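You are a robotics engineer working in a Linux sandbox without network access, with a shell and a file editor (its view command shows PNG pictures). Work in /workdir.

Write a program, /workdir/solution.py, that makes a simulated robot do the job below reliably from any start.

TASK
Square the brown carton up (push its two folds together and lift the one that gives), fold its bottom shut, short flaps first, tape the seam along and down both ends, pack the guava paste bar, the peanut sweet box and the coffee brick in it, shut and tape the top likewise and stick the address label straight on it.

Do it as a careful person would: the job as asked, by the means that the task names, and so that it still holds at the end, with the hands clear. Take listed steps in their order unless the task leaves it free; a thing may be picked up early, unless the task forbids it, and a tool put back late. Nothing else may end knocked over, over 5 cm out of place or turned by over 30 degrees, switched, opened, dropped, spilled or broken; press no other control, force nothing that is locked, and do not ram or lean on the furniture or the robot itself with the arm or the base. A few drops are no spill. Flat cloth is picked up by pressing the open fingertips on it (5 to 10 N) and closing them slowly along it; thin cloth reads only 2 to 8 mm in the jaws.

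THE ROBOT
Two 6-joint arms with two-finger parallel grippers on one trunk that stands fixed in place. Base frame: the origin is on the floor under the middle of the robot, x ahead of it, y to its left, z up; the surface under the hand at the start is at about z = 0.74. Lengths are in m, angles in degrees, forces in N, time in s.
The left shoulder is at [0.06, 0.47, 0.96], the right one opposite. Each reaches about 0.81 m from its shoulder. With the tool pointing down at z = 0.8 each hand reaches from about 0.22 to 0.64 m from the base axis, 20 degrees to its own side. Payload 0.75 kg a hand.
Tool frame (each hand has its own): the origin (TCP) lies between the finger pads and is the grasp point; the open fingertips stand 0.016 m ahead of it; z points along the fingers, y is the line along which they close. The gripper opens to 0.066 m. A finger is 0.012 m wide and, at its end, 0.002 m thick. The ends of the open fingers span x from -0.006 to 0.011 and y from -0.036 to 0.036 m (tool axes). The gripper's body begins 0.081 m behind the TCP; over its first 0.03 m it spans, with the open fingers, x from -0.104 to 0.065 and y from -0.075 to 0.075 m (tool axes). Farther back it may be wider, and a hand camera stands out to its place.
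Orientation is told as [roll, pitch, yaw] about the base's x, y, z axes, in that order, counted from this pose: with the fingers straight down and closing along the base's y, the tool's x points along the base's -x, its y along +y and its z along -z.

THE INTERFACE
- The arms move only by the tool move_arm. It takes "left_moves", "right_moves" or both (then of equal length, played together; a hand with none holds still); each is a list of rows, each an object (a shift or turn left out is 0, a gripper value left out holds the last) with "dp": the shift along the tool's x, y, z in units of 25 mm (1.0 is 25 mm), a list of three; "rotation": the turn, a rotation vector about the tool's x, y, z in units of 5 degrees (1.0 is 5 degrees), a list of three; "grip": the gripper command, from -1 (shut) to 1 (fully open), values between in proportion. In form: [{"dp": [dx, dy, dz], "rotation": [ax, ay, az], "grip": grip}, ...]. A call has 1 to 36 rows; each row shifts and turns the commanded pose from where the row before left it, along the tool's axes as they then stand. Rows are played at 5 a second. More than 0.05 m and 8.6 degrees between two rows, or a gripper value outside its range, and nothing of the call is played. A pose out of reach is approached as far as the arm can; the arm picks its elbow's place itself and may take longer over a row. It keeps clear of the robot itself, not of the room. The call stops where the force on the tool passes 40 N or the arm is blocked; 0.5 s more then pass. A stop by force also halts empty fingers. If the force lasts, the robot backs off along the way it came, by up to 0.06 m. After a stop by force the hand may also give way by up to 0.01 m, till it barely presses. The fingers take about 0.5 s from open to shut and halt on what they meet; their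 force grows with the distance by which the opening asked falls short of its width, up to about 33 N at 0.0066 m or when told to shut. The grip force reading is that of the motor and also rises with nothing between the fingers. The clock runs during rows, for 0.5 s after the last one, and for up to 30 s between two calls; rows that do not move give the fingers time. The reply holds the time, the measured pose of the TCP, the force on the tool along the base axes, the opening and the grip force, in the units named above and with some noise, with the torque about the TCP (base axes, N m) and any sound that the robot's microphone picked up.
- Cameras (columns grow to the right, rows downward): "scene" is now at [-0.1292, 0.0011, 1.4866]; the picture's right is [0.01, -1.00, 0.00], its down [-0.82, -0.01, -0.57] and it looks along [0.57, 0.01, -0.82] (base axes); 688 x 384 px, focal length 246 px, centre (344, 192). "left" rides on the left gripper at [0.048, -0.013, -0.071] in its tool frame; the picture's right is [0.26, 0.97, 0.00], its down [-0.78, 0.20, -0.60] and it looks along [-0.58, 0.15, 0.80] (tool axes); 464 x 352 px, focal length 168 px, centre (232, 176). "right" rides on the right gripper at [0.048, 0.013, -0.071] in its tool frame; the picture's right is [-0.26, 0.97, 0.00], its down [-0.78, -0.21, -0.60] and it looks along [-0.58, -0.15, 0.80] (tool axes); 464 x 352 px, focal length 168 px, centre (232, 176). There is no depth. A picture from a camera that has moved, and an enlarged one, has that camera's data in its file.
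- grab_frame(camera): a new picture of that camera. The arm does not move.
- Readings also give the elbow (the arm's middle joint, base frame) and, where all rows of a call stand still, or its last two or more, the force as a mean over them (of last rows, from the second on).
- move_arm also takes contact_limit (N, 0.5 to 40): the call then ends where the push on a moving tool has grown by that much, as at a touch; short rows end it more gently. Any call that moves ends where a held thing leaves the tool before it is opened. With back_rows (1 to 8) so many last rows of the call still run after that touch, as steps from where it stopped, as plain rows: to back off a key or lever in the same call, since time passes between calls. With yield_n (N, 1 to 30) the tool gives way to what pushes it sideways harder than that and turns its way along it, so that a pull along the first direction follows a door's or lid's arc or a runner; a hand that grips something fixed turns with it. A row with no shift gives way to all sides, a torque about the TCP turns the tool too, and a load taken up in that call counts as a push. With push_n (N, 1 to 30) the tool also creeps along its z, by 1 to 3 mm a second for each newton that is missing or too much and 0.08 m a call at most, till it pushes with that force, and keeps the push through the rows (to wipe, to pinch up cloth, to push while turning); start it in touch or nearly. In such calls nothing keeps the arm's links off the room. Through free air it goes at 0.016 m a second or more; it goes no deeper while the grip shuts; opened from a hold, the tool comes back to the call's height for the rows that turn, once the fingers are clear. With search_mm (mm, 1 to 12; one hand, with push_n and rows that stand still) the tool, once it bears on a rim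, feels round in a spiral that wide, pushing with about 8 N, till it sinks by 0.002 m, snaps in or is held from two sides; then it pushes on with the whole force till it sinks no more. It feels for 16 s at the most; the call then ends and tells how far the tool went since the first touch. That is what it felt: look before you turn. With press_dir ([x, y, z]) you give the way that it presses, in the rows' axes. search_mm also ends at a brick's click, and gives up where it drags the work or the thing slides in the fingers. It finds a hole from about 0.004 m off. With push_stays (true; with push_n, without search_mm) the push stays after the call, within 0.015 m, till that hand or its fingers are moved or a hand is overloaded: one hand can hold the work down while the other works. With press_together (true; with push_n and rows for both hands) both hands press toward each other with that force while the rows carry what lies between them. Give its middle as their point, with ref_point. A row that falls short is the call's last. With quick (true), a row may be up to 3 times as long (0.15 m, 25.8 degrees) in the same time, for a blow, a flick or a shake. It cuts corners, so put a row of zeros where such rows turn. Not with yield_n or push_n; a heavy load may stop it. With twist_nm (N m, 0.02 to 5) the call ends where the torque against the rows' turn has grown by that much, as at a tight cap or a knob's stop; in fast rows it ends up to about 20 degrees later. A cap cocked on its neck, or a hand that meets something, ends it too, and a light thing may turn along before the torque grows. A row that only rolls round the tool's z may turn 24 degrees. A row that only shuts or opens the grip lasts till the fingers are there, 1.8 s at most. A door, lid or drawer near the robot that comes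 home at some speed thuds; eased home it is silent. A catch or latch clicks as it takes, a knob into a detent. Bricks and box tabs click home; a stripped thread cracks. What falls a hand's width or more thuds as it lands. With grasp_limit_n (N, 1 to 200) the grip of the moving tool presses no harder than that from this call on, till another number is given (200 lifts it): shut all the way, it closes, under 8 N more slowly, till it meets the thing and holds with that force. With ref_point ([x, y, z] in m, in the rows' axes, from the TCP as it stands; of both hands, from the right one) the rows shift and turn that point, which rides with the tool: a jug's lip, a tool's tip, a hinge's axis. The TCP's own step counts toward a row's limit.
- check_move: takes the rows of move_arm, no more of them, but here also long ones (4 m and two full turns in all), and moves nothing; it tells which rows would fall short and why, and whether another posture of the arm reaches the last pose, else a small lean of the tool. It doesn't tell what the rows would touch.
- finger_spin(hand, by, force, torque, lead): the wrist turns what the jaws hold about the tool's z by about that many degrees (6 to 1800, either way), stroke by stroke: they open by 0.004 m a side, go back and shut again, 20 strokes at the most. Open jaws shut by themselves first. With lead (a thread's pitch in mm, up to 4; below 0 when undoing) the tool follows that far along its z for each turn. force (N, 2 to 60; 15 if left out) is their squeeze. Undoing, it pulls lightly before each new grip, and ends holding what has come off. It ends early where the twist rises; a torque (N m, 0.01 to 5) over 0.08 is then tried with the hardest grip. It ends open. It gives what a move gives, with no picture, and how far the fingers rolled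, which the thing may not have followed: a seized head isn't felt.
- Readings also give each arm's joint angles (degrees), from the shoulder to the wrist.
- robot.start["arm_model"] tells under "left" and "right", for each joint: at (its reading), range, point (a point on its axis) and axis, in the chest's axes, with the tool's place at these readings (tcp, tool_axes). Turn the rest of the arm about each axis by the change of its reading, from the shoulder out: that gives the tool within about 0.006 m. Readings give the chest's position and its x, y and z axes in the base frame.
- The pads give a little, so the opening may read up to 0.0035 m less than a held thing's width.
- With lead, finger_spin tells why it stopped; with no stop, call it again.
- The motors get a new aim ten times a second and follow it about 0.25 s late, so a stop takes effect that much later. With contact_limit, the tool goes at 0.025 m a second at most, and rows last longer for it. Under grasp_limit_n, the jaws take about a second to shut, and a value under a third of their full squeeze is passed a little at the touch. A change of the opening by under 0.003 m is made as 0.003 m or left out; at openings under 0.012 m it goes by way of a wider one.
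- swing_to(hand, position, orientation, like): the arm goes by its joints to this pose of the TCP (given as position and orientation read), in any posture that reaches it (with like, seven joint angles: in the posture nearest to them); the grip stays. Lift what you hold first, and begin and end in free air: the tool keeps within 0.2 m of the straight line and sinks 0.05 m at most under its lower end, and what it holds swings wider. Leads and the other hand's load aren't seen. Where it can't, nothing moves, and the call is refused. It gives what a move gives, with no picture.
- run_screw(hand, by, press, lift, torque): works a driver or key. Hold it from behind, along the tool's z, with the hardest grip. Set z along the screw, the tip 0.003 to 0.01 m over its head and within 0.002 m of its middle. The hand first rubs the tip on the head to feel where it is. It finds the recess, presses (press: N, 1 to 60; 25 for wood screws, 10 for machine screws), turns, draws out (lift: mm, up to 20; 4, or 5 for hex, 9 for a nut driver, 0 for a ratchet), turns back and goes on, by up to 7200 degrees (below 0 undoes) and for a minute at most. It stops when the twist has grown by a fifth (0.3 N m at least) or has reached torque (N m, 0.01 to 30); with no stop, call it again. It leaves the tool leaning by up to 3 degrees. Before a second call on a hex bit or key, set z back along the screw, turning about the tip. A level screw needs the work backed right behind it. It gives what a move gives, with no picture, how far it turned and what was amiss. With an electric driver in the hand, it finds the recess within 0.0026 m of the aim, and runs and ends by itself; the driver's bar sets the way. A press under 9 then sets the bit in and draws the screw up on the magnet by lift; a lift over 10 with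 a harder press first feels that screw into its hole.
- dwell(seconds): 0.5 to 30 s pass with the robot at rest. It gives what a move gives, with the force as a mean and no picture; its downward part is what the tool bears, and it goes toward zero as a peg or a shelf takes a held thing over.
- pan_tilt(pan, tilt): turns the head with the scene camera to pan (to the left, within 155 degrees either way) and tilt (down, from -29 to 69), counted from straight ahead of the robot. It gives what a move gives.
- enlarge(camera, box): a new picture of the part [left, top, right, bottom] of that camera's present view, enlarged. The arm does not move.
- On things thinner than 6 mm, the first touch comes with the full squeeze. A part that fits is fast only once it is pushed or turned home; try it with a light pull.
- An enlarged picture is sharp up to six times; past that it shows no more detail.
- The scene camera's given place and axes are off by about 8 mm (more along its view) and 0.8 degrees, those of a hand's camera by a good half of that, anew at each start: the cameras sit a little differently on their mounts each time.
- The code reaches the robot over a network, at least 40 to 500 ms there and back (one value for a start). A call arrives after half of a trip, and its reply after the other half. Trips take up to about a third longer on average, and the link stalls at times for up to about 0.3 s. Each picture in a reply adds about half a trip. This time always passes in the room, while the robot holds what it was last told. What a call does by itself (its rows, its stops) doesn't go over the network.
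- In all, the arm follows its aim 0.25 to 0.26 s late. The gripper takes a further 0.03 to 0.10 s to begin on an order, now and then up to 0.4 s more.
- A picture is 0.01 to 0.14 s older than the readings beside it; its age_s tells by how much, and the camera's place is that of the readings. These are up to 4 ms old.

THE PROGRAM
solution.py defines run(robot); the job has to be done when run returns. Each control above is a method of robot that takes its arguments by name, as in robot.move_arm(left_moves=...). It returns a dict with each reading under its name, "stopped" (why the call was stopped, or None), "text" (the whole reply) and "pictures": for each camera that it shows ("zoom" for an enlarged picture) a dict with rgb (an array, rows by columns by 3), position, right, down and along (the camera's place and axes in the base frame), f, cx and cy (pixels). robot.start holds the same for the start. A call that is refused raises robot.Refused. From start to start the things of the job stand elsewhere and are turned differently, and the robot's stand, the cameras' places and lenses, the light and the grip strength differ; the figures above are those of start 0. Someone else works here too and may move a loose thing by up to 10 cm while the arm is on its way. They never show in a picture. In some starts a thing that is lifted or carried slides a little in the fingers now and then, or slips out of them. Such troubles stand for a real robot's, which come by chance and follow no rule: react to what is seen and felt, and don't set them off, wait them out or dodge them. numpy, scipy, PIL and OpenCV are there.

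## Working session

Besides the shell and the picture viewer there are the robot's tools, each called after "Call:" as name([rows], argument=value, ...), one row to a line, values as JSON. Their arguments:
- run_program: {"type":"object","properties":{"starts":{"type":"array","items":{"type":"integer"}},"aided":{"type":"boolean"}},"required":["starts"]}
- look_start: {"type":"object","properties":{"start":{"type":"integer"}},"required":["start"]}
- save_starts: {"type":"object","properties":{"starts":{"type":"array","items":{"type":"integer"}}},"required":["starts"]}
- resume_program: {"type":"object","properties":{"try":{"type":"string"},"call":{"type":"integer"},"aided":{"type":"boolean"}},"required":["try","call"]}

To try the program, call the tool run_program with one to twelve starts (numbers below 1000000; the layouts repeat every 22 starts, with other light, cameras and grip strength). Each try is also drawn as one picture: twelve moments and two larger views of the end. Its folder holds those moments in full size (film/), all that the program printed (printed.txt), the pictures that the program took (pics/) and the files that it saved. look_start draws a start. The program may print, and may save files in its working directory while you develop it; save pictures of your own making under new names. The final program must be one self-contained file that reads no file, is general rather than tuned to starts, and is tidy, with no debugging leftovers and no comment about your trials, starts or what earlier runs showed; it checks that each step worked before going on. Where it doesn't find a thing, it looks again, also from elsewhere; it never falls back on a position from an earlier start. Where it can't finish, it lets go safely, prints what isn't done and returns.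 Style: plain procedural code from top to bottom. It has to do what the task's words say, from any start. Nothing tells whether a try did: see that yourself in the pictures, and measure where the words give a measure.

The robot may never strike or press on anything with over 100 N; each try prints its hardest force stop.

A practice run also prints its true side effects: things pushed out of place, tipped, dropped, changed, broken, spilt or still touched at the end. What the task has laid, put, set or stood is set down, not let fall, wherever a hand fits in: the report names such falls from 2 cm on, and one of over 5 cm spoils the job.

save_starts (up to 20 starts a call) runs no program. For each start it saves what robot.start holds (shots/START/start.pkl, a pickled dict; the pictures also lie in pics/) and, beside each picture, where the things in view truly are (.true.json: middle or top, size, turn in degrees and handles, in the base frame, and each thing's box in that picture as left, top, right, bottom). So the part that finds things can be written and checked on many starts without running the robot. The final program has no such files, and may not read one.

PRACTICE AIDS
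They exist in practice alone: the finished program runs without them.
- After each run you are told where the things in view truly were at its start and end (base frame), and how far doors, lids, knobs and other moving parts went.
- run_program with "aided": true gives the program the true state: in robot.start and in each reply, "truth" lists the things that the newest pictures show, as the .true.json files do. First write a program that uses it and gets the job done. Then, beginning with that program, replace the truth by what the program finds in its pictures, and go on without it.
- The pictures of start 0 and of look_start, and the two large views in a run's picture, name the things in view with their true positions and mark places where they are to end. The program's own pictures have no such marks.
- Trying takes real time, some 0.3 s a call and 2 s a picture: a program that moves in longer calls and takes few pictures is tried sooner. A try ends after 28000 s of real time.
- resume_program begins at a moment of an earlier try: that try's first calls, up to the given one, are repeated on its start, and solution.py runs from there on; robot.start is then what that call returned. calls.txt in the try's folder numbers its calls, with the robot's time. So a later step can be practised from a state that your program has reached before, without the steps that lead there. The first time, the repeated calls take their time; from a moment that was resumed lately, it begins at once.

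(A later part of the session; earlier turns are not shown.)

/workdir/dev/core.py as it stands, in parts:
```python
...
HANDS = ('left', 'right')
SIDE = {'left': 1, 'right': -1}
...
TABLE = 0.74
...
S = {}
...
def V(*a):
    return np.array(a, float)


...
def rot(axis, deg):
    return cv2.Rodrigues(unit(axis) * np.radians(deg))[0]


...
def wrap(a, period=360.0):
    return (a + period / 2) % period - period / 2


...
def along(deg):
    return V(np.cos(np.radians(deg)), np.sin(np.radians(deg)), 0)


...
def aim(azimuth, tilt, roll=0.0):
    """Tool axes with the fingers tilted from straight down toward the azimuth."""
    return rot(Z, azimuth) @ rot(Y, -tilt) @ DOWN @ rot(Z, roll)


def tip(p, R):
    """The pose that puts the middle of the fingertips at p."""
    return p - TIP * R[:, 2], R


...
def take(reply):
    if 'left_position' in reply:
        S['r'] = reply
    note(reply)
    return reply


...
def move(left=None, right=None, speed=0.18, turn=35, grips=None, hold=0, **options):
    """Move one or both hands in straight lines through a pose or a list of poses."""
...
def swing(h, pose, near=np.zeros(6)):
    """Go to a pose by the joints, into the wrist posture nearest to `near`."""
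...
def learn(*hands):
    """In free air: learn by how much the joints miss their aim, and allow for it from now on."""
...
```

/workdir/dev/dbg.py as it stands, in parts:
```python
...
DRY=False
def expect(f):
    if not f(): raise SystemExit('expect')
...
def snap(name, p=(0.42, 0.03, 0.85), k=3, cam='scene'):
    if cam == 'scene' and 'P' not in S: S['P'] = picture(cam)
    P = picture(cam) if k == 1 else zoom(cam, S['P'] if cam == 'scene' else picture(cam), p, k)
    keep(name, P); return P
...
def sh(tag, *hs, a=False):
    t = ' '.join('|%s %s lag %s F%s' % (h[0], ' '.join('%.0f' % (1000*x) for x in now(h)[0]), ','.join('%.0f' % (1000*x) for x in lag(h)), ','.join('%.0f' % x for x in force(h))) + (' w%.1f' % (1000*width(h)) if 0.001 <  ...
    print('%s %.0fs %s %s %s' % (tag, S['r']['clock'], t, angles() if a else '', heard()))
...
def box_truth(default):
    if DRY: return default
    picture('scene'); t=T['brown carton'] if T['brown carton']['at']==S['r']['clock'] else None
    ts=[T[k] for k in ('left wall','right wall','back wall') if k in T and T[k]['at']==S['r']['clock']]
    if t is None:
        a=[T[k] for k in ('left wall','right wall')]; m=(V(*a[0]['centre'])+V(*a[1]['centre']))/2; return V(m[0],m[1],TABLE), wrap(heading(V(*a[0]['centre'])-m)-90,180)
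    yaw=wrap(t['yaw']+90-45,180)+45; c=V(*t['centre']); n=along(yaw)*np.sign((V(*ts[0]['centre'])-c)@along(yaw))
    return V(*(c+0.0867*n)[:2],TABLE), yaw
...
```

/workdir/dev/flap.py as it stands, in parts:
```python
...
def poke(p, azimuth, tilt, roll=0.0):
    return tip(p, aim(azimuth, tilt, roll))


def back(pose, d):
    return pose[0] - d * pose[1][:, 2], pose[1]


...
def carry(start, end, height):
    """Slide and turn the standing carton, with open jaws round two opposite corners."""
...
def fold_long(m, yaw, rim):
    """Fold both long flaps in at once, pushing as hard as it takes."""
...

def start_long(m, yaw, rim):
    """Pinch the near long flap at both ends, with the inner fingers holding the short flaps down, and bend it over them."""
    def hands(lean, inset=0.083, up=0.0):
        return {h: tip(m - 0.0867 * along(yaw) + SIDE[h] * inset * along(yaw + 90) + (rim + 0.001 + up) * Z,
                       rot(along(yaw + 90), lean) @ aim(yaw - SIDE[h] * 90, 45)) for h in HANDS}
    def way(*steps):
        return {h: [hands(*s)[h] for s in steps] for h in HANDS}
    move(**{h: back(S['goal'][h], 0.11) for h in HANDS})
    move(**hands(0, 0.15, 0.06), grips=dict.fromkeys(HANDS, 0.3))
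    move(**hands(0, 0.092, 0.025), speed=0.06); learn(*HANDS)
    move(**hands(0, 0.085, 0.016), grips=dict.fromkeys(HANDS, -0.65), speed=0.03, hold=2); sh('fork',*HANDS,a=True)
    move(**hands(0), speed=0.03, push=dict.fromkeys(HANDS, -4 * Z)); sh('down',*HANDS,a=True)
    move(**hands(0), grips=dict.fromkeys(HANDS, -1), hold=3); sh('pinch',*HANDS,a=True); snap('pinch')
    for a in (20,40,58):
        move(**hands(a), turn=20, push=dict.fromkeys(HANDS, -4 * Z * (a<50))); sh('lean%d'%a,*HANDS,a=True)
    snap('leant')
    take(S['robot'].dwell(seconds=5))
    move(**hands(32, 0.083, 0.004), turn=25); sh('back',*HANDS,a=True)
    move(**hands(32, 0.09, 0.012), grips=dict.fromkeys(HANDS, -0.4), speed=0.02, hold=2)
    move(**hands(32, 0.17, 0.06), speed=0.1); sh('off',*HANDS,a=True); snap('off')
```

```bash
cd /workdir/dev; cat sq.py turn.py flip.py pack.py tape.py; cat last.sh; cat ../runs/074_start5/printed.txt
```

```text
# ---------------------------------------------------------------- squaring

def stop_pose(c, yaw, tilt, out=0.0, up=0.0):
    """The left hand's shut fingers against the left fold of the lying carton."""
    u = along(yaw)
    return tip(c + (0.124 + out) * along(yaw + 90) + (0.002 + up) * Z, frame(rot(u, -tilt) @ -Z, u))


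def hook_pose(c, yaw, angle, out=0.0, up=0.0):
    """The right hand's open jaws at the right fold, when that is raised by the angle."""
    u, v = along(yaw), along(yaw + 90)
    roll, tilt, lean, under = (np.interp(angle, (0, 14, 55, 90), k) for k in (
        (-75, -75, 0, 0), (20, 20, 28, 28), (-5, -5, 10, 15), (0.012, 0.012, 0.028, 0.031)))
    R = rot(Z, yaw + roll) @ rot(X, tilt) @ DOWN @ rot(Y, -lean)
    fold = c - 0.12 * v + 0.0035 * Z + 0.17 * rot(u, -angle) @ -v
    inward = np.interp(angle, (14, 55, 65, 90, 125), (-0.005, 0.014, 0.01, -0.0035, -0.024))
    return tip(fold + (0.0035 - under + up) * Z + (inward - out) * v + 0.034 * R[:, 1], R)


def square(c, yaw):
    def squeeze(f, left, right):
        return {'left': -f * along(yaw + 90) - left * Z, 'right': f * along(yaw + 90) - right * Z}
    move(left=[stop_pose(c, yaw, 15, 0.014, z) for z in (0.1, 0.04)], right=[hook_pose(c, yaw, 2, 0.012, z) for z in (0.1, 0.04)],
         grips={'left': -1, 'right': 1})
    move(stop_pose(c, yaw, 15, 0.014, 0.02), hook_pose(c, yaw, 2, 0.012, 0.02), speed=0.04)
    learn(*HANDS)
    move(stop_pose(c, yaw, 15, 0.014, 0.004), hook_pose(c, yaw, 2, 0.012, 0.004), speed=0.04, push_n=4, hold=5)
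    move(stop_pose(c, yaw, 27, 0, 0.004), hook_pose(c, yaw, 2, 0, 0.004), speed=0.02, push_n=4, push=squeeze(4, 0, 0), hold=2)
    move(stop_pose(c, yaw, 27, 0, 0.004), hook_pose(c, yaw, 2, 0, 0.004), push=squeeze(18, 2, 0), hold=4)
    start, goal = (c, yaw), V(0.42, 0.0, TABLE)
    for angle, f, t in ((7, 18, 0), (14, 18, 0), (24, 14, 0), (36, 11, 0.1), (50, 10, 0.3), (62, 9, 0.7), (72, 8, 1)):
        c, yaw = start[0] + t * (goal - start[0]), start[1] * (1 - t)
        move(stop_pose(c, yaw, 27 + 25 * t, 0.002 * t, 0.004 + 0.008 * t), hook_pose(c, yaw, angle, 0, 0.004), speed=0.07, push=squeeze(f, 2 - 2 * t, 0))
        angle>70 and sh('arc%d'%angle,*HANDS,a=True)
        if angle==14 and T['left wall']['now']<6: raise SystemExit
    move(stop_pose(c, yaw, 55, 0.002, 0.015), hook_pose(c, yaw, 90), speed=0.06, push=squeeze(5, 0, 2))
    R = S['goal']['right'][1]
    go('right', S['goal']['right'], push_n=13, press_dir=list(R.T @ -Z), hold=7); sh('press',*HANDS,a=True)
    go('left', [stop_pose(c, yaw, 50, 0.02, 0.07), stop_pose(c, yaw, 40, 0.15, 0.15)], push=0 * Z)
    if T['left wall']['now']<70: raise SystemExit
    p, R = now('right')
    settle('right', -13 * Z)
    finger = p + R @ V(0, 0.034, TIP)
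    def leaning(angle, tilt):
        R = rot(X, tilt) @ DOWN @ rot(Y, -20)
        return tip(finger + 0.17 * (rot(X, -angle) @ -Y - Z) - 0.034 * R[:, 1], R)
    go('right', [leaning(95, 18), leaning(104, 8)], push_n=12, speed=0.04); sh('104','right',a=True)
    settle('right', -11 * Z)
    go('right', [leaning(a, 8) for a in (111, 118, 125, 132)], speed=0.05, push=-3 * Z, hold=30); sh('125','right',a=True)
    go('right', [leaning(a, 8) for a in (115, 105, 95)], speed=0.05, push=0 * Z); sh('back','right',a=True)
    shift('right', V(0, -0.02, 0.06), push=0 * Z); sh('free','right',a=True)
    if not 65<T['left wall']['now']<105: raise SystemExit



# ---------------------------------------------------------------- turning the carton over

def clamp_pose(side, point, axis, reach, roll):
    """A level hand with its fingertips on the wall that lies `reach` from the point."""
    z, x = -side * axis, -rot(axis, roll) @ Z
    return tip(point + side * reach * axis, np.stack([x, np.cross(z, x), z], 1))


def together(way, axis, squeeze, **options):
    return move(**{h: [w[h] for w in way] for h in HANDS}, push_n=squeeze, press_together=True,
                push={h: -side * squeeze * axis for h, side in zip(HANDS, (1, -1))}, **options)


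def stand(c):
    def hands(middle, pitch, reach=0.1235):
        point = middle + rot(Y, pitch) @ V(0, 0, 0.04)
        return {h: clamp_pose(side, point, Y, reach, pitch - 45) for h, side in zip(HANDS, (1, -1))}
    m = c + 0.0885 * Z
    for h, side in zip(HANDS, (1, -1)):
        swing(h, hands(m + 0.17 * Z, 0, 0.2)[h], V(0, 0, 0, side * 80, 0, 0))
    sh('swung',*HANDS); print(read_joints('left'),read_joints('right'))
    move(**hands(m + 0.03 * Z, 0, 0.16), grips={'left': 0.8, 'right': 0.8})
    move(**hands(m, 0, 0.145), speed=0.05, hold=1); sh('pre',*HANDS); learn(*HANDS)
    move(**hands(m, 0, 0.128), speed=0.04, hold=1); sh('pre',*HANDS,a=True)
    together([hands(m, 0)], Y, 10, speed=0.005, hold=8); sh('clamp',*HANDS,a=True)
    def lifted(pitch, gap):
        a = np.radians(pitch)
        return hands(V(c[0] + (0.42 - c[0]) * pitch / 90, 0, TABLE + 0.136 * np.sin(a) + 0.0885 * np.cos(a) + gap), pitch)
    together([lifted(0, 0.025)], Y, 10, speed=0.04); sh('up',*HANDS,a=True)
    if T['left wall']['centre'][2]<0.84: raise SystemExit
    together([lifted(p, 0.025) for p in (15, 30, 45)], Y, 10, speed=0.06, turn=25); sh('45',*HANDS,a=True); snap('45')
    together([lifted(p, 0.025) for p in (60, 75, 90)], Y, 10, speed=0.06, turn=25); sh('90',*HANDS,a=True); snap('90')
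    together([lifted(90, -0.002)], Y, 10, speed=0.03, hold=2); sh('low',*HANDS,a=True)
    for h, side in zip(HANDS, (1, -1)):
        settle(h, -10 * side * Y)
    move(**{h: (now(h)[0] + side * 0.015 * Y, now(h)[1]) for h, side in zip(HANDS, (1, -1))}, push={h: 0 * Z for h in HANDS}, speed=0.02); sh('open',*HANDS,a=True)
    move(**hands(V(0.42, 0, 1.0), 90, 0.2)); sh('free',a=True); snap('stood')

def flip(m, yaw, goal):
    """Turn the taped carton over about its diagonal, with open jaws wedged on two opposite corners."""
    def hands(middle, height, diagonal, turn, slant, out=0.0):
        poses = {}
        for h, side, roll in (('left', 1, turn - 18), ('right', -1, 180 - turn)):
            R = aim(diagonal + 90 * (1 + side), 90, roll) @ rot(Y, slant * np.sign(np.cos(np.radians(roll))))
            poses[h] = tip(middle + height * Z + side * (0.1226 + out) * along(diagonal), R)
        return poses
    def carried(*way, **options):
        move(**{h: [hands(*w)[h] for w in way] for h in HANDS}, push={h: -8.5 * SIDE[h] * along(way[-1][2]) for h in HANDS}, **options); sh('flip',*HANDS,a=True)
    d = yaw + 60
    ready = hands(m, 0.105, d, 0, 38, 0.012)
    for h, near in (('left', V(0, 0, 0, 0, 0, 0)), ('right', V(0, 0, 0, 55, 0, 60))):
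        swing(h, back(ready[h], 0.1), near)
    move(**{h: back(p, 0.02) for h, p in ready.items()}, grips=dict.fromkeys(HANDS, 1), speed=0.1)
    move(**ready, speed=0.04); learn(*HANDS)
    move(**hands(m, 0.105, d, 0, 38, 0.003), speed=0.03); sh('pre',*HANDS,a=True)
    carried((m, 0.105, d, 0, 38), hold=8); snap('caged')
    carried((m, 0.14, d, 0, 34), speed=0.04)
    expect(lambda: T['left wall']['centre'][2]>0.89)
    carried((goal, 0.2, 112, 0, 0), speed=0.06, turn=25); snap('up')
    carried(*[(goal, 0.2, 112, a, 0) for a in (30, 60, 90)], turn=30); snap('90')
    carried(*[(goal, 0.2, 112, a, 0) for a in (120, 150, 180)], turn=30); snap('180')
    carried((goal, 0.12, 120, 180, 34), speed=0.06, turn=25)
    carried((goal, 0.08, 120, 180, 38), speed=0.03, hold=2); snap('down')
    move(**hands(goal, 0.08, 120, 180, 38, 0.012), push=dict.fromkeys(HANDS, 0 * Z), speed=0.01); sh('open',*HANDS,a=True)
    move(**{h: back(S['goal'][h], 0.1) for h in HANDS}); snap('free')

# ---------------------------------------------------------------- packing

GOODS = {'guava paste bar': (V(0.11, 0.055, 0.038), 3.0), 'peanut sweet box': (V(0.125, 0.056, 0.038), 1.6), 'coffee brick': (V(0.13, 0.057, 0.042), 2.0)}
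PITCH = 20


def ease(h, pose):
    """How comfortably a pose is reached: degrees to the nearest joint limit, or to a straight wrist."""
    q = joints(h, pose)
    return min(margin(h, pose), q[2] - 35, abs(q[4]) - 8)


def item_pose(p, azimuth, up=0.0, lean=0.0):
    """The left hand round an item whose underside has its middle at p."""
    turn = rot(along(azimuth), lean)
    R = turn @ aim(azimuth, PITCH)
    return p + up * Z + turn @ (0.035 * Z - 0.002 * along(azimuth)), R


def draw_near(p, yaw, size):
    """Press on an item that lies too far off, and drag it toward the shoulder."""
    out = heading(p - SHOULDER['left'])
    def fingers(d, z):
        return poke(p - d * along(out) + (size[2] + z) * Z, out, np.interp(way - d, (0, 0.2), (12, 40)))
    way = np.linalg.norm((p - SHOULDER['left'])[:2]) - 0.52
    swing('left', fingers(0.03, 0.08))
    go('left', fingers(0, 0.025), grip=0); learn('left')
    go('left', fingers(0, 0.004), speed=0.03, push_n=5, press_dir=list(fingers(0, 0)[1].T @ -Z), hold=5); sh('on','left')
    go('left', fingers(way, 0.004), speed=0.05, push_n=5, press_dir=list(fingers(0, 0)[1].T @ -Z)); sh('drawn','left')
    go('left', fingers(way, 0.1)); learn('left')


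def pick(name, p, yaw):
    size, weight = GOODS[name]
    azimuth = max((yaw, yaw + 180), key=lambda a: min(ease('left', item_pose(p, a, z)) for z in (0, 0.1)))
    swing('left', item_pose(p, azimuth, 0.13))
    go('left', item_pose(p, azimuth, 0.07), grip=1)
    go('left', item_pose(p, azimuth, 0.045), speed=0.05); learn('left'); go('left', item_pose(p, azimuth, 0.04), speed=0.05); sh('over','left'); snap('over',k=1,cam='left')
    go('left', item_pose(p, azimuth), speed=0.05); sh('round','left')
    grip('left', -1, grasp_limit_n=14); sh("shut","left"); print(S['r']['left_grip_force'])
    expect(lambda: 0.045 < width('left') < 0.062)
    bear('left', weight, 0 * Z)
    go('left', item_pose(p, azimuth, 0.08), speed=0.1)
    go('left', item_pose(p + 0.3 * (V(0.4, 0.35, TABLE) - p), azimuth, 0.22)); item('up')


def place(m, yaw, side):
    """Lay the held item across the carton's floor: at its left end (1), its right end (-1) or in the middle (0)."""
    def at(n, e, z, lean):
        return item_pose(m + n * along(yaw) + e * along(yaw + 90) + (0.0075 + z) * Z, yaw, 0, lean)
    swing('left', at(0, 0.2, 0.23, -10))
    go('left', at(0, 0.03, 0.215, -10))
    go('left', at(0, 0.03, 0.195, -10), speed=0.05); learn('left'); snap('entry',k=1,cam='left'); item('entry')
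    go('left', [at(0, 0.02, 0.165, -8), at(0.02, 0.015, 0.125, -5), at(0.02, 0.01, 0.08, 0), at(0.006, 0.02 * side, 0.055, 10 * side)], speed=0.08); item('in')
    go('left', [at(0.006, 0.06 * side, 0.03, 22 * side), at(0.01, 0.089 * side, 0.012 * abs(side), 25 * side)], speed=0.05, hold=1); item('down'); snap('down')
    bear('left')
    grip('left', 1)
    go('left', [at(0.012, 0.075 * side, 0.04, 22 * side), at(0.016, 0.02 * side, 0.07, 10 * side), at(0.02, 0.01, 0.12, -5), at(0.02, 0.03, 0.19, -10)], speed=0.1); snap('out',k=1,cam='left'); item('out')
    go('left', at(0, 0.2, 0.23, -10))

# ---------------------------------------------------------------- taping

ROLLER, HANDLE = V(0.1415, -0.0505, 0), V(-0.047, -0.018, -0.006)


def gun_hold(slant):
    """The tool's axes in the gun's, with the fingers at that slant to the handle."""
    return rot(Y, -slant) @ DOWN @ rot(Z, 180)


def gun_pose(roller, yaw, lean):
    """The hand's pose that stands the gun on its roller there, with the handle leaning ahead along the seam."""
    x = rot(along(yaw), -lean) @ -Z
    R = np.stack([x, np.cross(-along(yaw), x), -along(yaw)], 1) @ S['gun'][1].T
    return roller - R @ S['gun'][0], R


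def take_gun(centre, G):
    p, R = centre + G @ HANDLE, G @ gun_hold(20)
    swing('right', (p + 0.14 * Z, R), V(0, 0, 0, 0, 0, -130))
    go('right', (p + 0.04 * Z, R), grip=0.5)
    learn('right')
    go('right', (p, R), speed=0.06)
    grip('right', -1, grasp_limit_n=200); sh('shut','right')
    S['gun'] = gun_hold(47).T @ (ROLLER - HANDLE), gun_hold(47).T
    bear('right', 4.5, gun_hold(47).T @ (V(0.02, 0, 0) - HANDLE), S['gun'][0])
    go('right', (p + 0.17 * Z, R), speed=0.08)


def hold_seam(m, yaw, rim):
    def fingers(z):
        return poke(m + 0.07 * along(yaw + 90) + (rim + z) * Z, yaw - 90, 48)
    swing('left', fingers(0.14), V(0, 0, 0, -90, 0, 90))
    go('left', fingers(0.075), grip=0.4)
    learn('left')
    go('left', fingers(0.006), speed=0.05, push=-16 * Z); sh('seam','left',a=True)
    press('left', 20); sh('held','left',a=True)
#!/bin/bash
# last.sh [head-lines] [cols] [width]: print + montage of newest run
d=$(ls -d /workdir/runs/*/ | sort | tail -1); cd $d; echo $d; date +%H:%M
[ "${1:-0}" != 0 ] && head -n $1 printed.txt | cut -c1-200
rm -f /tmp/m.png; ls s[0-9]*.png >/dev/null 2>&1 && python3 /workdir/dev/mont.py /tmp/m.png ${2:-3} ${3:-520} s[0-9]*.png
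exit 0
fork 663s |l 342 110 870 lag 0,0,1 F-5,4,3 w11.9 |r 330 -79 871 lag 1,-3,-1 F-5,-5,2 w11.9 ltf=78 rtf=78 in[428, 11, 748] -92.0 
down 664s |l 341 107 852 lag 1,1,2 F-4,2,4 w11.9 |r 330 -77 857 lag 2,-2,-2 F-1,-0,3 w11.9 ltf=94 rtf=83 in[429, 11, 748] -92.0 
pinch 666s |l 341 107 852 lag 1,1,3 F-3,4,7 w2.6 |r 329 -78 855 lag 3,-2,-0 F-1,-1,5 w2.6 ltf=86 rtf=79 in[432, 11, 748] -92.0 
lean20 668s |l 347 110 850 lag -2,-2,3 F-5,2,2 w4.0 |r 334 -79 852 lag 2,-1,2 F-5,-1,3 w2.6 btf=15 rtf=82 in[432, 11, 748] -93.0 
lean40 669s |l 351 110 847 lag -2,-3,5 F-5,3,4 w5.0 |r 338 -82 848 lag 1,2,4 F-3,0,2 w2.6 btf=36 ltf=94 rtf=86 in[431, 9, 748] -93.0 
lean58 671s |l 359 110 854 lag -8,-2,-4 F-3,3,12 w2.6 |r 344 -82 852 lag -3,2,-2 F-3,-1,11 w2.6 btf=50 ltf=106 rtf=107 in[430, 9, 752] -93.0 
back 678s |l 349 109 855 lag -1,-1,2 F7,-4,-7 w2.6 |r 334 -82 852 lag 4,2,4 F8,6,-6 w2.6 btf=31 ltf=85 rtf=85 in[427, 8, 749] -93.0 
off 682s |l 354 197 910 lag -2,-3,3 F8,-3,-4 w19.5 |r 331 -171 902 lag 2,4,10 F8,5,-10 w20.1 btf=17 ltf=82 rtf=82 in[391, -75, 774] -89.0 
```

```bash
cd /workdir/dev; cat e20.py e22.py e23.py e27.py dry.py; cat ../runs/056_start5/printed.txt
```

```text
def main(robot):
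    m,yaw=box_truth((V(0.389,0.011,0.74),63)); rim=0.187; t=along(yaw+90); L=0.1355
    move(**{h:(S['goal'][h][0]+V(0,SIDE[h]*0.12,0.06),S['goal'][h][1]) for h in HANDS})
    take_gun(V(0.495,-0.309,0.769),rot(Z,-5))
    def at(e,z,lean): return gun_pose(m+e*t+(rim+0.002+z)*Z,yaw,lean)
    def do(tag,way,push,speed=0.025,**k): go('right',[at(*w) for w in way],speed=speed,push=push,**k); gs(tag,m,yaw)
    go('right',at(-0.18,0.0,10),speed=0.12,turn=25); learn('right'); gun_fix()
    hold_seam(m,yaw,rim)
    m,yaw=box_truth((m,yaw)); t=along(yaw+90)
    go('right',at(-0.155,-0.055,3),speed=0.05); arrive('right'); gun_fix(); gs('ready',m,yaw)
    do('wall',[(-L+0.006,-0.055,3)],3*t,hold=2)
    do('up3',[(-L+0.006,-0.035,3)],3*t)
    do('up6',[(-L+0.012,-0.035,3),(-L+0.012,-0.008,3)],6*t)
    do('round',[(-L,0.005,5),(-L+0.004,0.014,7),(-0.118,0.012,10)],0*t)
    do('on',[(-0.118,0.008,10)],-9*Z,hold=2)
    do('top',[(-0.06,0.008,15),(-0.01,0.008,15)],-9*Z,0.04)
    go('left',[(S['goal']['left'][0]+0.05*Z,S['goal']['left'][1]),(S['goal']['left'][0]+V(0,0.16,0.08),S['goal']['left'][1])],push=0*Z); gs('let go',m,yaw); snap('letgo',m+rim*Z,4)
def main(robot):
    m,yaw=box_truth((V(0.389,0.011,0.74),63)); rim=0.187; t=along(yaw+90); n=along(yaw); L=0.1355
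    S['gun'] = gun_hold(47).T @ (ROLLER - HANDLE), gun_hold(47).T
    bear('right', 4.5, gun_hold(47).T @ (V(0.02, 0, 0) - HANDLE), S['gun'][0]); gun_fix()
    def at(e,z,lean): return gun_pose(m+e*t+(rim+0.002+z)*Z,yaw,lean)
    if DRY:
        S['goal']['right']=at(-0.033,0.012,20); S['q']['right']=joints('right',S['goal']['right'],V(0,0,0,0,0,0))
        S['goal']['left']=poke(V(0.33,0.2,1.05),-27,48); S['q']['left']=joints('left',S['goal']['left'],V(0,0,0,-90,0,90))
    settle('right',-9*Z)
    def do(tag,way,push,speed=0.025,**k): go('right',[at(*w) for w in way],speed=speed,push=push,**k); gs(tag,m,yaw)
    def anchor(z): return poke(m+0.058*n-0.02*t+(rim+z)*Z,-100,50)
    swing('left',back(anchor(0.05),0.08))
    do('mid',[(0.03,0.008,22),(0.07,0.008,25)],-9*Z,0.04)
    go('left',anchor(0.03),grip=0.4); learn('left')
    go('left',anchor(0.004),speed=0.04,push=-10*Z); press('left',20); sh('anchor','left',a=True)
    do('end',[(0.115,0.008,40)],-9*Z,0.03)
    snap('end',m+rim*Z+0.05*t,3)
    do('round',[(0.128,0.011,45),(0.138,0.004,50),(0.140,-0.008,52)],0*Z)
    do('press',[(L-0.006,-0.01,52)],-6*t,hold=2)
    do('down',[(L-0.01,-0.035,52)],-6*t)
    do('down',[(L-0.01,-0.065,52)],-6*t)
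    snap('down',m+rim*Z+0.05*t,3)
    for lean in (44,37,30,24):
        do('lean%d'%lean,[(L-0.008,-0.065,lean)],-6*t,turn=10)
    snap('lean',m+rim*Z+0.05*t,3)
    do('off',[(L+0.03,-0.06,40)],0*t)
    do('off',[(L+0.035,0.0,42),(0.08,0.04,35)],0*t,0.05)
    snap('off',m+rim*Z+0.05*t,3)
def look_from(h, eye, target, az, name, near=np.zeros(6), k=1):
    """hand camera at eye looking at target"""
    z=unit(target-eye); best=None
    for roll in range(-180,180,15):
        C=frame(z,np.cross(z,rot(z,roll)@np.cross(Z,z)))  # any frame with z
        a=V(-0.58,0.15*SIDE[h],0.80); r=V(0.26*SIDE[h],0.97,0)
        M=frame(a,r); R=C@M.T; p=eye-R@V(0.048,-0.013*SIDE[h],-0.071)
        s=min(margin(h,(p,R),near),25)+100*min((p+R@V(0,0,0.02))[2]-0.80,0.1)
        if best is None or s>best[0]: best=(s,(p,R))
    print(name,round(best[0]),best[1][0]); swing(h,best[1],near)
    snap(name,target,k,cam=h)
def main(robot):
    m,yaw=box_truth((V(0.389,0.011,0.74),63)); rim=0.187; t=along(yaw+90); n=along(yaw); L=0.1355
    S['gun'] = gun_hold(47).T @ (ROLLER - HANDLE), gun_hold(47).T
    bear('right', 4.5, gun_hold(47).T @ (V(0.02, 0, 0) - HANDLE), S['gun'][0]); gun_fix()
    def at(e,z,lean): return gun_pose(m+e*t+(rim+0.002+z)*Z,yaw,lean)
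    if DRY:
        S['goal']['right']=at(0.17,0.0,42); S['q']['right']=joints('right',S['goal']['right'],V(0,0,0,0,0,0))
    settle('right',0*Z); settle('left',-20*Z)
    go('right',[at(0.13,0.025,55),at(0.0,0.03,55),at(-0.12,0.03,30)],speed=0.08); gs('away',m,yaw)
    go('left',back(S['goal']['left'],0.12),push=0*Z)
    snap('near',m+rim*Z+0.1*t,6)
    c,G=V(0.495,-0.309,0.769),rot(Z,-5)
    def lay(z):
        R=G@S['gun'][1].T
        return c+G@ROLLER+z*Z-R@S['gun'][0],R
    go('right',[lay(0.2),lay(0.06)],speed=0.15); learn('right'); print(gun_truth()); gun_fix()
    go('right',lay(0.02),speed=0.05); print(gun_truth()[0])
    go('right',lay(-0.004),speed=0.02,push=-2*Z); sh('laid','right'); print(gun_truth()[0])
    bear('right'); grip('right',0.6); go('right',back(S['goal']['right'],0.03),push=0*Z,speed=0.05); shift('right',0.12*Z); print(gun_truth())
    snap('gun',c,5)
    look_from('right',m-0.22*t-0.11*n+0.22*Z,m-0.12*t+0.16*Z,0,'far',k=2)
def good(name):
    if DRY: return {'guava paste bar':(V(0.328,0.419,0.74),126),'peanut sweet box':(V(0.555,0.333,0.74),-58),'coffee brick':(V(0.679,0.294,0.74),-110) if 'drawn' not in S else (V(0.56,0.33,0.74),-110)}[name]
    picture('scene'); t=T[name]; print(name,t['centre'],t['yaw'],t['tilt'],t['at']==S['r']['clock']); return V(*t['centre'][:2],TABLE),t['yaw']
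def main(robot):
    if not DRY: move(**{h:(S['goal'][h][0]+V(0,SIDE[h]*0.05,0.12),S['goal'][h][1]) for h in HANDS})
    swing('right',poke(V(0.35,-0.35,0.95),0,10))
    for name,side in zip(GOODS,(-1,1,0)):
        S['item']=name; p,yaw=good(name)
        if max(ease('left',item_pose(p,a,0.05)) for a in (yaw,yaw+180))<5:
            draw_near(p,yaw,GOODS[name][0]); S['drawn']=1; p,yaw=good(name)
        pick(name,p,yaw)
        m,y=box_truth((V(0.422,0.008,0.74),-3))
        place(m,y,side)
# python3 dry.py : dry-run ../solution.py, printing reach margins per move
import sys,pickle,collections
src=open('/workdir/solution.py').read()
exec(src)
st=pickle.load(open('/workdir/shots/5/start.pkl','rb'))
class Fake:
    start=st
    def reply(s):
        r=dict(S['r']); r['stopped']=None; r.pop('truth',None)
        for h in HANDS:
            p,R=S['goal'][h]; r[h+'_position']=list(p); r[h+'_orientation']=list(Rot.from_matrix(R@DOWN).as_euler('xyz',degrees=True)); r[h+'_joint angles']=list(np.insert(S['q'][h]*SENSE[h],2,0))
        return r
    def move_arm(s,**k):
        import traceback
        f=[f for f in traceback.extract_stack() if f.name not in ('play','move','go','shift','move_arm','grip','together','touch')][-1]
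        out=[]
        for h,L in Q.items():
            L=np.array(L); i=L[:,0].argmin(); j=np.abs(np.diff(L[:,4])).max() if len(L)>1 else 0
            if L[i,0]<LIM or j>20 or np.abs(L[:,5]).min()<12 or ALL: out.append('%s m=%.0f q=%s q5min=%.0f dq4=%.0f'%(h[0],L[i,0],L[i,1:].round().astype(int),np.abs(L[:,5]).min(),j))
        if out: print(f.name,f.lineno,' | '.join(out))
        Q.clear(); return s.reply()
    def swing_to(s,hand,position,orientation,like):
        q=np.delete(like,2)*SENSE[hand]; S['q'][hand]=q; S['goal'][hand]=forward(hand,q); print('swing',hand,q.round(),round(margin(hand,S['goal'][hand],q))); return s.reply()
    def __getattr__(s,n): return lambda **k: s.reply()
Q=collections.defaultdict(list); LIM=8; ALL=len(sys.argv)>1
def check_reach(h,pose,q): Q[h].append([margin(h,pose,q),*q])
def sh(*a,**k): pass
def snap(*a,**k): pass
def picture(*a): pass
def learn(*a): pass
def expect(*a): pass
DRY=True
begin(Fake()); main(S['robot'])
fold12 f4 237s |l 437 94 1010 lag 1,1,-1 F6,-1,-2 |r 354 -61 1008 lag -2,2,0 F-7,-6,0 bbf=8 fbf=9 lbf=84 rbf=82 lw=89 rw=89 in[397, 18, 921] -33.0
fold22 f4 238s |l 436 88 1009 lag -4,-3,-3 F10,1,-0 |r 361 -52 1006 lag -2,4,-1 F-6,-9,1 bbf=12 fbf=16 lbf=84 rbf=82 btf=1 lw=89 rw=89 in[398, 18, 921] -33.0
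fold30 f6 239s |l 432 82 1004 lag -6,-6,-3 F4,7,2 |r 367 -44 1002 lag -3,3,-1 F-8,-12,3 bbf=18 fbf=23 lbf=84 rbf=83 btf=2 lw=90 rw=90 in[399, 19, 921] -33.0
fold38 f9 241s |l 437 83 997 lag -15,-14,-0 F3,12,5 |r 371 -36 1001 lag -2,3,-4 F-10,-15,8 bbf=20 fbf=26 lbf=85 rbf=83 btf=4 ftf=-2 lw=90 rw=90 in[401, 23, 921] -33.0
fold38 f13 242s |l 432 79 995 lag -11,-10,1 F4,11,5 |r 371 -35 999 lag -3,2,-3 F-9,-11,8 bbf=24 fbf=28 lbf=85 rbf=84 btf=3 ftf=-1 lw=90 rw=90 in[400, 21, 921] -33.0
fold48 f17 243s |l 404 52 983 lag 12,9,5 F7,3,6 |r 375 -27 982 lag -2,1,6 F-6,-9,3 bbf=44 fbf=51 lbf=88 rbf=87 ftf=2 lw=90 rw=90 in[388, 9, 921] -27.0
fold60 f14 244s |l 400 46 973 lag 13,9,2 F5,-1,8 |r 378 -20 972 lag -1,0,2 F-5,-4,4 bbf=56 fbf=60 lbf=88 rbf=88 ftf=2 lw=90 rw=90 in[388, 9, 921] -27.0
fold75 f11 246s |l 396 42 958 lag 14,9,0 F0,-3,9 |r 380 -15 959 lag -0,-1,-1 F-1,-1,6 bbf=71 fbf=72 lbf=89 rbf=89 ftf=1 lw=90 rw=90 in[388, 9, 921] -27.0
fold90 f10 248s |l 411 54 941 lag -1,-3,-0 F4,-1,9 |r 377 -18 938 lag 3,3,3 F0,-0,6 bbf=86 fbf=88 lbf=90 rbf=90 btf=2 lw=90 rw=90 in[388, 11, 921] -27.0
back 256s |l 427 79 1003 lag -1,-2,-1 F2,-2,-5 |r 364 -43 1002 lag 0,2,0 F5,6,-2 bbf=51 fbf=52 lbf=88 rbf=88 btf=1 lw=90 rw=90 in[389, 11, 921] -27.0
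```

```bash
cd /workdir/dev
python3 - <<'E'
s=open('flap.py').read()
i=s.index('def start_long')
s=s[:i]+'''def start_long(m, yaw, rim):
    """Pinch the near long flap at both ends, with the inner fingers holding the short flaps down, and bend it over them."""
    def hands(lean, inset=0.083, up=0.0):
        turn = rot(along(yaw + 90), lean)
        return {h: tip(m - 0.0867 * along(yaw) + SIDE[h] * inset * along(yaw + 90) + rim * Z + up * turn @ Z,
                       turn @ aim(yaw - SIDE[h] * 90, 45)) for h in HANDS}
    move(**{h: back(S['goal'][h], 0.11) for h in HANDS})
    move(**hands(0, 0.15, 0.06), grips=dict.fromkeys(HANDS, 0.3))
    move(**hands(0, 0.092, 0.025), speed=0.06); learn(*HANDS)
    move(**hands(0, 0.085, 0.016), grips=dict.fromkeys(HANDS, -0.65), speed=0.03, hold=2); sh('fork',*HANDS,a=True)
    move(**hands(0, 0.083, -0.001), speed=0.03, push=dict.fromkeys(HANDS, -4 * Z)); sh('down',*HANDS,a=True)
    move(**hands(0, 0.083, -0.001), grips=dict.fromkeys(HANDS, -1), hold=3); sh('pinch',*HANDS,a=True)
    for a in (20,40,60):
        move(**hands(a), turn=20, push=dict.fromkeys(HANDS, -4 * Z * (a<50))); sh('lean%d'%a,*HANDS,a=True)
    snap('leant')
    take(S['robot'].dwell(seconds=5))
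    move(**hands(27, 0.083, 0.003), turn=25); sh('back',*HANDS,a=True)
    move(**hands(27, 0.086, 0.008), grips=dict.fromkeys(HANDS, -0.2), speed=0.02, hold=3); sh('open',*HANDS,a=True)
    move(**hands(27, 0.11, 0.03), speed=0.05); sh('half',*HANDS,a=True)
    move(**hands(27, 0.17, 0.06), speed=0.1); sh('off',*HANDS,a=True); snap('off')
'''
open('flap.py','w').write(s)
E
cat > e32.py <<'E'
def main(robot):
    m,yaw=box_truth((V(0.423,0.01,0.74),-3))
    if DRY:
        for h in HANDS: swing(h,poke(m+V(0,SIDE[h]*0.08,0.13),-90*SIDE[h],43))
    start_long(m,yaw,0.1025)
    m2,yaw=box_truth((m,yaw)); print(m2,yaw); expect(lambda: np.linalg.norm(m2-m)<0.02)
    yaw=wrap(yaw,180)
    carry((m2,yaw),(V(0.405,-0.015,TABLE),61),0.07)
    m,yaw=box_truth((V(0.405,-0.015,TABLE),61)); print(m,yaw)
E
cat core.py dbg.py flap.py e32.py > ../solution.py; python3 dry.py; grep -n "def box_truth" -A8 dbg.py | head -3
```

```text
swing left [-33.  26.  99. -56.  44.  96.] 42
swing right [ 35.  28.  96.  55.  43. -93.] 40
[0.423 0.01  0.74 ] -3
carry 460 r m=9 q=[  46   18  135  151   24 -163] q5min=21 dq4=30
carry 461 r m=7 q=[  47   22  131  153   25 -165] q5min=24 dq4=1
[ 0.405 -0.015  0.74 ] 61
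54:def box_truth(default):
55-    if DRY: return default
56-    picture('scene'); t=T['brown carton'] if T['brown carton']['at']==S['r']['clock'] else None
```

Call:
resume_program(try="073_start5", call=396, aided=true)

```text
start 5: the program ran to its end; ended at 695 s after 28 calls; force stops 0; side effects: yd guava broken; picture: runs/075_start5/film.png
truly, at the start (base frame, m): brown carton middle [0.386, 0.149, 0.742], turned -90.0 degrees; guava paste bar middle [0.328, 0.419, 0.759], turned 126.0 degrees; brown carton inside top [0.342, 0.149, 0.828], turned -90.0 degrees; peanut sweet box middle [0.555, 0.333, 0.759], turned -58.0 degrees; coffee brick middle [0.679, 0.294, 0.761], turned -110.0 degrees; address label middle [0.41, -0.486, 0.815], turned -89.0 degrees; brown carton left wall middle [0.386, 0.184, 0.749], turned to 2.0 degrees (shut 90.0, open 0.0); brown carton left top flap middle [0.476, 0.185, 0.749], turned to 0.0 degrees (shut 90.0, open 0.0); brown carton left bottom flap middle [0.296, 0.184, 0.749], turned to 0.0 degrees (shut 90.0, open 0.0); brown carton back bottom flap middle [0.293, -0.021, 0.752], turned to 0.0 degrees (shut 90.0, open 0.0); brown carton front top flap middle [0.48, 0.149, 0.742], turned to 0.0 degrees (shut 90.0, open 0.0); brown carton back wall middle [0.387, -0.021, 0.752], turned to 178.0 degrees (shut 90.0, open 0.0); brown carton front bottom flap middle [0.293, 0.148, 0.742], turned to 0.0 degrees (shut 90.0, open 0.0); brown carton back top flap middle [0.481, -0.02, 0.752], turned to 0.0 degrees (shut 90.0, open 0.0)
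truly, at the end (base frame, m): brown carton middle [0.466, 0.06, 0.792], turned -33.0 degrees; guava paste bar middle [0.493, -0.047, 0.766], turned 62.0 degrees; coffee brick middle [0.421, 0.002, 0.764], turned 58.0 degrees; address label middle [0.41, -0.486, 0.815], turned -89.0 degrees; brown carton left wall middle [0.317, 0.053, 0.792], turned to 90.0 degrees (shut 90.0, open 0.0); red tape gun middle [0.501, -0.308, 0.769], turned -4.0 degrees; brown carton right top flap middle [0.486, -0.055, 0.843], turned to 84.3 degrees (shut 90.0, open 0.0); brown carton left top flap middle [0.353, 0.03, 0.843], turned to 84.4 degrees (shut 90.0, open 0.0); brown carton right wall middle [0.522, -0.079, 0.792], turned to 90.0 degrees (shut 90.0, open 0.0); brown carton back top flap middle [0.382, -0.07, 0.882], turned to 25.7 degrees (shut 90.0, open 0.0); brown carton back wall middle [0.372, -0.086, 0.792], turned to 90.0 degrees (shut 90.0, open 0.0); brown carton front top flap middle [0.467, 0.061, 0.886], turned to -1.3 degrees (shut 90.0, open 0.0); brown carton right bottom flap middle [0.485, -0.055, 0.745], turned to 89.7 degrees (shut 90.0, open 0.0); label feeder middle [0.436, -0.485, 0.777], turned -89.0 degrees; leaflet middle [0.828, -0.103, 0.873], turned -85.0 degrees
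truly, parts that move: brown carton left wall turns from 90 (shut) to 0 (open) degrees: 2 at the start, 2 to 90 on the way, 90 at the end; brown carton left top flap turns from 90 (shut) to 0 (open) degrees: 0 at the start, 0 to 111.7 on the way, 84.4 at the end; brown carton left bottom flap turns from 90 (shut) to 0 (open) degrees: 0 at the start, 0 to 89.7 on the way, 89.7 at the end; brown carton back bottom flap turns from 90 (shut) to 0 (open) degrees: 0 at the start, 0 to 90 on the way, 90 at the end; brown carton front top flap turns from 90 (shut) to 0 (open) degrees: 0 at the start, -1.4 to 0 on the way, -1.3 at the end; brown carton back wall turns from 90 (shut) to 0 (open) degrees: 178 at the start, 90 to 178 on the way, 90 at the end; brown carton front bottom flap turns from 90 (shut) to 0 (open) degrees: 0 at the start, 0 to 90 on the way, 90 at the end; brown carton back top flap turns from 90 (shut) to 0 (open) degrees: 0 at the start, -0.4 to 49.9 on the way, 25.7 at the end
fork 663s |l 342 108 869 lag -0,1,1 F-6,4,2 w11.9 |r 330 -79 870 lag 2,-3,-0 F-4,-5,3 w11.9 ltf=78 rtf=78 br[514, 8, 792] -92.0 
down 664s |l 342 106 851 lag -0,2,1 F-1,0,5 w11.9 |r 330 -77 856 lag 2,-3,-3 F1,1,4 w11.9 ltf=95 rtf=84 br[515, 8, 792] -92.0 
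pinch 666s |l 342 105 851 lag -0,3,2 F1,1,8 w2.6 |r 328 -77 855 lag 3,-3,-2 F0,-2,6 w2.6 ltf=88 rtf=79 br[519, 8, 792] -93.0 
lean20 667s |l 347 108 849 lag -2,-1,3 F-5,1,2 w4.0 |r 333 -79 852 lag 2,-1,1 F-3,0,4 w2.6 btf=15 ltf=92 rtf=82 br[519, 8, 792] -93.0 
lean40 669s |l 351 109 846 lag -2,-2,4 F-6,3,4 w5.3 |r 338 -80 848 lag 1,-0,2 F-3,0,4 w2.6 btf=36 ltf=95 rtf=86 br[518, 7, 792] -93.0 
lean60 670s |l 362 108 855 lag -11,-1,-7 F-1,2,17 w2.6 |r 347 -81 854 lag -6,1,-6 F-1,1,14 w2.6 btf=50 ltf=110 rtf=111 br[520, 6, 792] -93.0 
back 678s |l 347 107 853 lag 1,1,2 F7,-4,-6 w2.6 |r 334 -81 851 lag 5,1,4 F7,6,-6 w2.6 btf=27 ltf=85 rtf=84 br[516, 5, 792] -93.0 
open 680s |l 347 111 857 lag 4,-0,2 F-1,-0,-5 w26.1 |r 333 -84 857 lag 7,1,2 F1,2,-4 w26.4 btf=26 ltf=87 rtf=86 br[524, 5, 792] -93.0 
half 681s |l 362 137 874 lag -0,-3,5 F1,-0,-6 w26.4 |r 348 -110 875 lag 1,2,4 F6,5,-5 w26.4 btf=26 ltf=84 rtf=84 br[524, 5, 792] -93.0 
off 682s |l 377 196 900 lag 1,-3,6 F7,-3,-4 w26.4 |r 357 -172 900 lag 3,4,6 F7,3,-3 w26.4 btf=26 ltf=84 rtf=84 br[524, 5, 792] -93.0 
[0.4374 0.0095 0.74  ] -3.0
carried 690s |l 351 105 824 lag -11,2,-6 F6,-2,-6 |r 477 -150 816 lag -11,13,4 F-9,-6,3 btf=26 ltf=84 rtf=84 br[475, 56, 792] -36.0 
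arrived 693s |l 339 108 819 lag 1,-0,-0 F5,-1,-5 |r 462 -134 819 lag 4,-4,1 F2,-2,0 btf=26 ltf=84 rtf=84 br[467, 60, 792] -33.0 
[ 0.4188 -0.0127  0.74  ] 57.0
```

```bash
cd /workdir/dev
cat > e33.py <<'E'
def main(robot):
    m,yaw=box_truth((V(0.4188,-0.0127,TABLE),57)); print(m,yaw)
    if DRY:
        swing('left',poke(V(0.3,0.2,0.9),-70,56)); swing('right',poke(V(0.45,-0.2,0.9),105,50))
    move(**{h:(S['goal'][h][0]+0.08*Z,S['goal'][h][1]) for h in HANDS})
    fold_long(m,yaw,0.1025)
E
cat core.py dbg.py flap.py e33.py > ../solution.py; python3 dry.py; tail -3 ../runs/075_start5/calls.txt; head -3 ../runs/075_start5/calls.txt; wc -l ../runs/075_start5/calls.txt
```

```text
[ 0.4188 -0.0127  0.74  ] 57
swing left [-30.  -5. 150.  71. -35. -42.] 15
swing right [  14.   28.   94.   54.   71. -116.] 40
422 693.4 s enlarge
423 694.6 s move_arm
424 694.7 s grab_frame
1 1.1 s pan_tilt
2 4.9 s move_arm
3 6.1 s move_arm
424 ../runs/075_start5/calls.txt
```

Call:
resume_program(try="075_start5", call=424, aided=true)

```text
start 5: the program ran to its end; ended at 720 s after 17 calls; force stops 0; side effects: yd guava broken; picture: runs/076_start5/film.png
truly, at the start (base frame, m): brown carton middle [0.386, 0.149, 0.742], turned -90.0 degrees; guava paste bar middle [0.328, 0.419, 0.759], turned 126.0 degrees; brown carton inside top [0.342, 0.149, 0.828], turned -90.0 degrees; peanut sweet box middle [0.555, 0.333, 0.759], turned -58.0 degrees; coffee brick middle [0.679, 0.294, 0.761], turned -110.0 degrees; address label middle [0.41, -0.486, 0.815], turned -89.0 degrees; brown carton left wall middle [0.386, 0.184, 0.749], turned to 2.0 degrees (shut 90.0, open 0.0); brown carton left top flap middle [0.476, 0.185, 0.749], turned to 0.0 degrees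 (shut 90.0, open 0.0); brown carton left bottom flap middle [0.296, 0.184, 0.749], turned to 0.0 degrees (shut 90.0, open 0.0); brown carton back bottom flap middle [0.293, -0.021, 0.752], turned to 0.0 degrees (shut 90.0, open 0.0); brown carton front top flap middle [0.48, 0.149, 0.742], turned to 0.0 degrees (shut 90.0, open 0.0); brown carton back wall middle [0.387, -0.021, 0.752], turned to 178.0 degrees (shut 90.0, open 0.0); brown carton front bottom flap middle [0.293, 0.148, 0.742], turned to 0.0 degrees (shut 90.0, open 0.0); brown carton back top flap middle [0.481, -0.02, 0.752], turned to 0.0 degrees (shut 90.0, open 0.0)
truly, at the end (base frame, m): brown carton middle [0.463, 0.058, 0.792], turned -32.0 degrees; guava paste bar middle [0.492, -0.048, 0.766], turned 63.0 degrees; coffee brick middle [0.419, -0.001, 0.764], turned 59.0 degrees; address label middle [0.41, -0.486, 0.815], turned -89.0 degrees; brown carton back top flap middle [0.389, -0.061, 0.869], turned to 52.2 degrees (shut 90.0, open 0.0); brown carton front top flap middle [0.445, 0.029, 0.869], turned to 52.3 degrees (shut 90.0, open 0.0); brown carton right top flap middle [0.484, -0.057, 0.841], turned to 87.5 degrees (shut 90.0, open 0.0); brown carton back wall middle [0.371, -0.09, 0.792], turned to 90.0 degrees (shut 90.0, open 0.0); brown carton left top flap middle [0.35, 0.025, 0.841], turned to 87.5 degrees (shut 90.0, open 0.0); brown carton right wall middle [0.521, -0.08, 0.792], turned to 90.0 degrees (shut 90.0, open 0.0); brown carton front bottom flap middle [0.44, 0.021, 0.742], turned to 90.0 degrees (shut 90.0, open 0.0); brown carton left wall middle [0.313, 0.048, 0.792], turned to 90.0 degrees (shut 90.0, open 0.0); brown carton right bottom flap middle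 [0.484, -0.057, 0.745], turned to 89.7 degrees (shut 90.0, open 0.0); red tape gun middle [0.501, -0.308, 0.769], turned -4.0 degrees; leaflet middle [0.828, -0.103, 0.873], turned -85.0 degrees; label feeder middle [0.436, -0.485, 0.777], turned -89.0 degrees
truly, parts that move: brown carton left wall turns from 90 (shut) to 0 (open) degrees: 2 at the start, 2 to 90 on the way, 90 at the end; brown carton left top flap turns from 90 (shut) to 0 (open) degrees: 0 at the start, 0 to 111.7 on the way, 87.5 at the end; brown carton left bottom flap turns from 90 (shut) to 0 (open) degrees: 0 at the start, 0 to 89.7 on the way, 89.7 at the end; brown carton back bottom flap turns from 90 (shut) to 0 (open) degrees: 0 at the start, 0 to 0 on the way, 0 at the end; brown carton front top flap turns from 90 (shut) to 0 (open) degrees: 0 at the start, -1.4 to 90.3 on the way, 52.3 at the end; brown carton back wall turns from 90 (shut) to 0 (open) degrees: 178 at the start, 90 to 178 on the way, 90 at the end; brown carton front bottom flap turns from 90 (shut) to 0 (open) degrees: 0 at the start, 0 to 90 on the way, 90 at the end; brown carton back top flap turns from 90 (shut) to 0 (open) degrees: 0 at the start, -0.4 to 90.3 on the way, 52.2 at the end
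[ 0.4188 -0.0127  0.74  ] 57.0
fold12 f4 701s |l 463 62 925 lag 0,3,-1 F6,-1,-4 |r 378 -88 926 lag -2,-2,-2 F-6,-3,2 btf=26 ftf=7 ltf=84 rtf=84 br[466, 60, 792] -33.0 
fold22 f3 703s |l 461 58 924 lag -5,-4,-3 F8,1,-0 |r 384 -78 922 lag -1,-2,-2 F-4,-4,2 btf=26 ftf=9 ltf=84 rtf=84 br[466, 60, 792] -33.0 
fold30 f4 704s |l 457 52 916 lag -6,-6,1 F4,4,4 |r 389 -71 918 lag -0,-1,-1 F-8,-9,3 btf=29 ftf=13 ltf=85 rtf=85 br[463, 58, 792] -32.0 
fold38 f6 705s |l 452 45 911 lag -6,-7,1 F4,5,4 |r 393 -63 913 lag 0,-1,-1 F-7,-7,3 btf=36 ftf=20 ltf=86 rtf=86 br[463, 58, 792] -32.0 
fold48 f9 706s |l 446 36 904 lag -5,-5,-0 F2,5,7 |r 399 -54 904 lag -0,-2,-0 F-7,-7,4 btf=47 ftf=31 ltf=87 rtf=87 br[463, 58, 792] -32.0 
fold60 f10 708s |l 438 26 893 lag -1,-1,-3 F6,1,8 |r 403 -46 893 lag -0,-4,-3 F-5,-4,6 btf=57 ftf=47 ltf=88 rtf=88 br[463, 58, 792] -32.0 
fold75 f12 709s |l 430 18 873 lag 5,2,0 F1,0,8 |r 405 -43 876 lag -1,-3,-3 F-3,-2,7 btf=71 ftf=70 ltf=89 rtf=89 br[463, 58, 792] -32.0 
fold90 f12 710s |l 434 24 854 lag 1,-3,2 F-1,1,9 |r 403 -46 854 lag 2,-1,3 F1,0,6  br[463, 58, 792] -32.0 
back 720s |l 454 48 920 lag -3,-2,-3 F1,-1,-5 |r 387 -70 918 lag 2,-2,-1 F7,5,-3 btf=52 ftf=52 ltf=88 rtf=88 br[463, 58, 792] -32.0
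```

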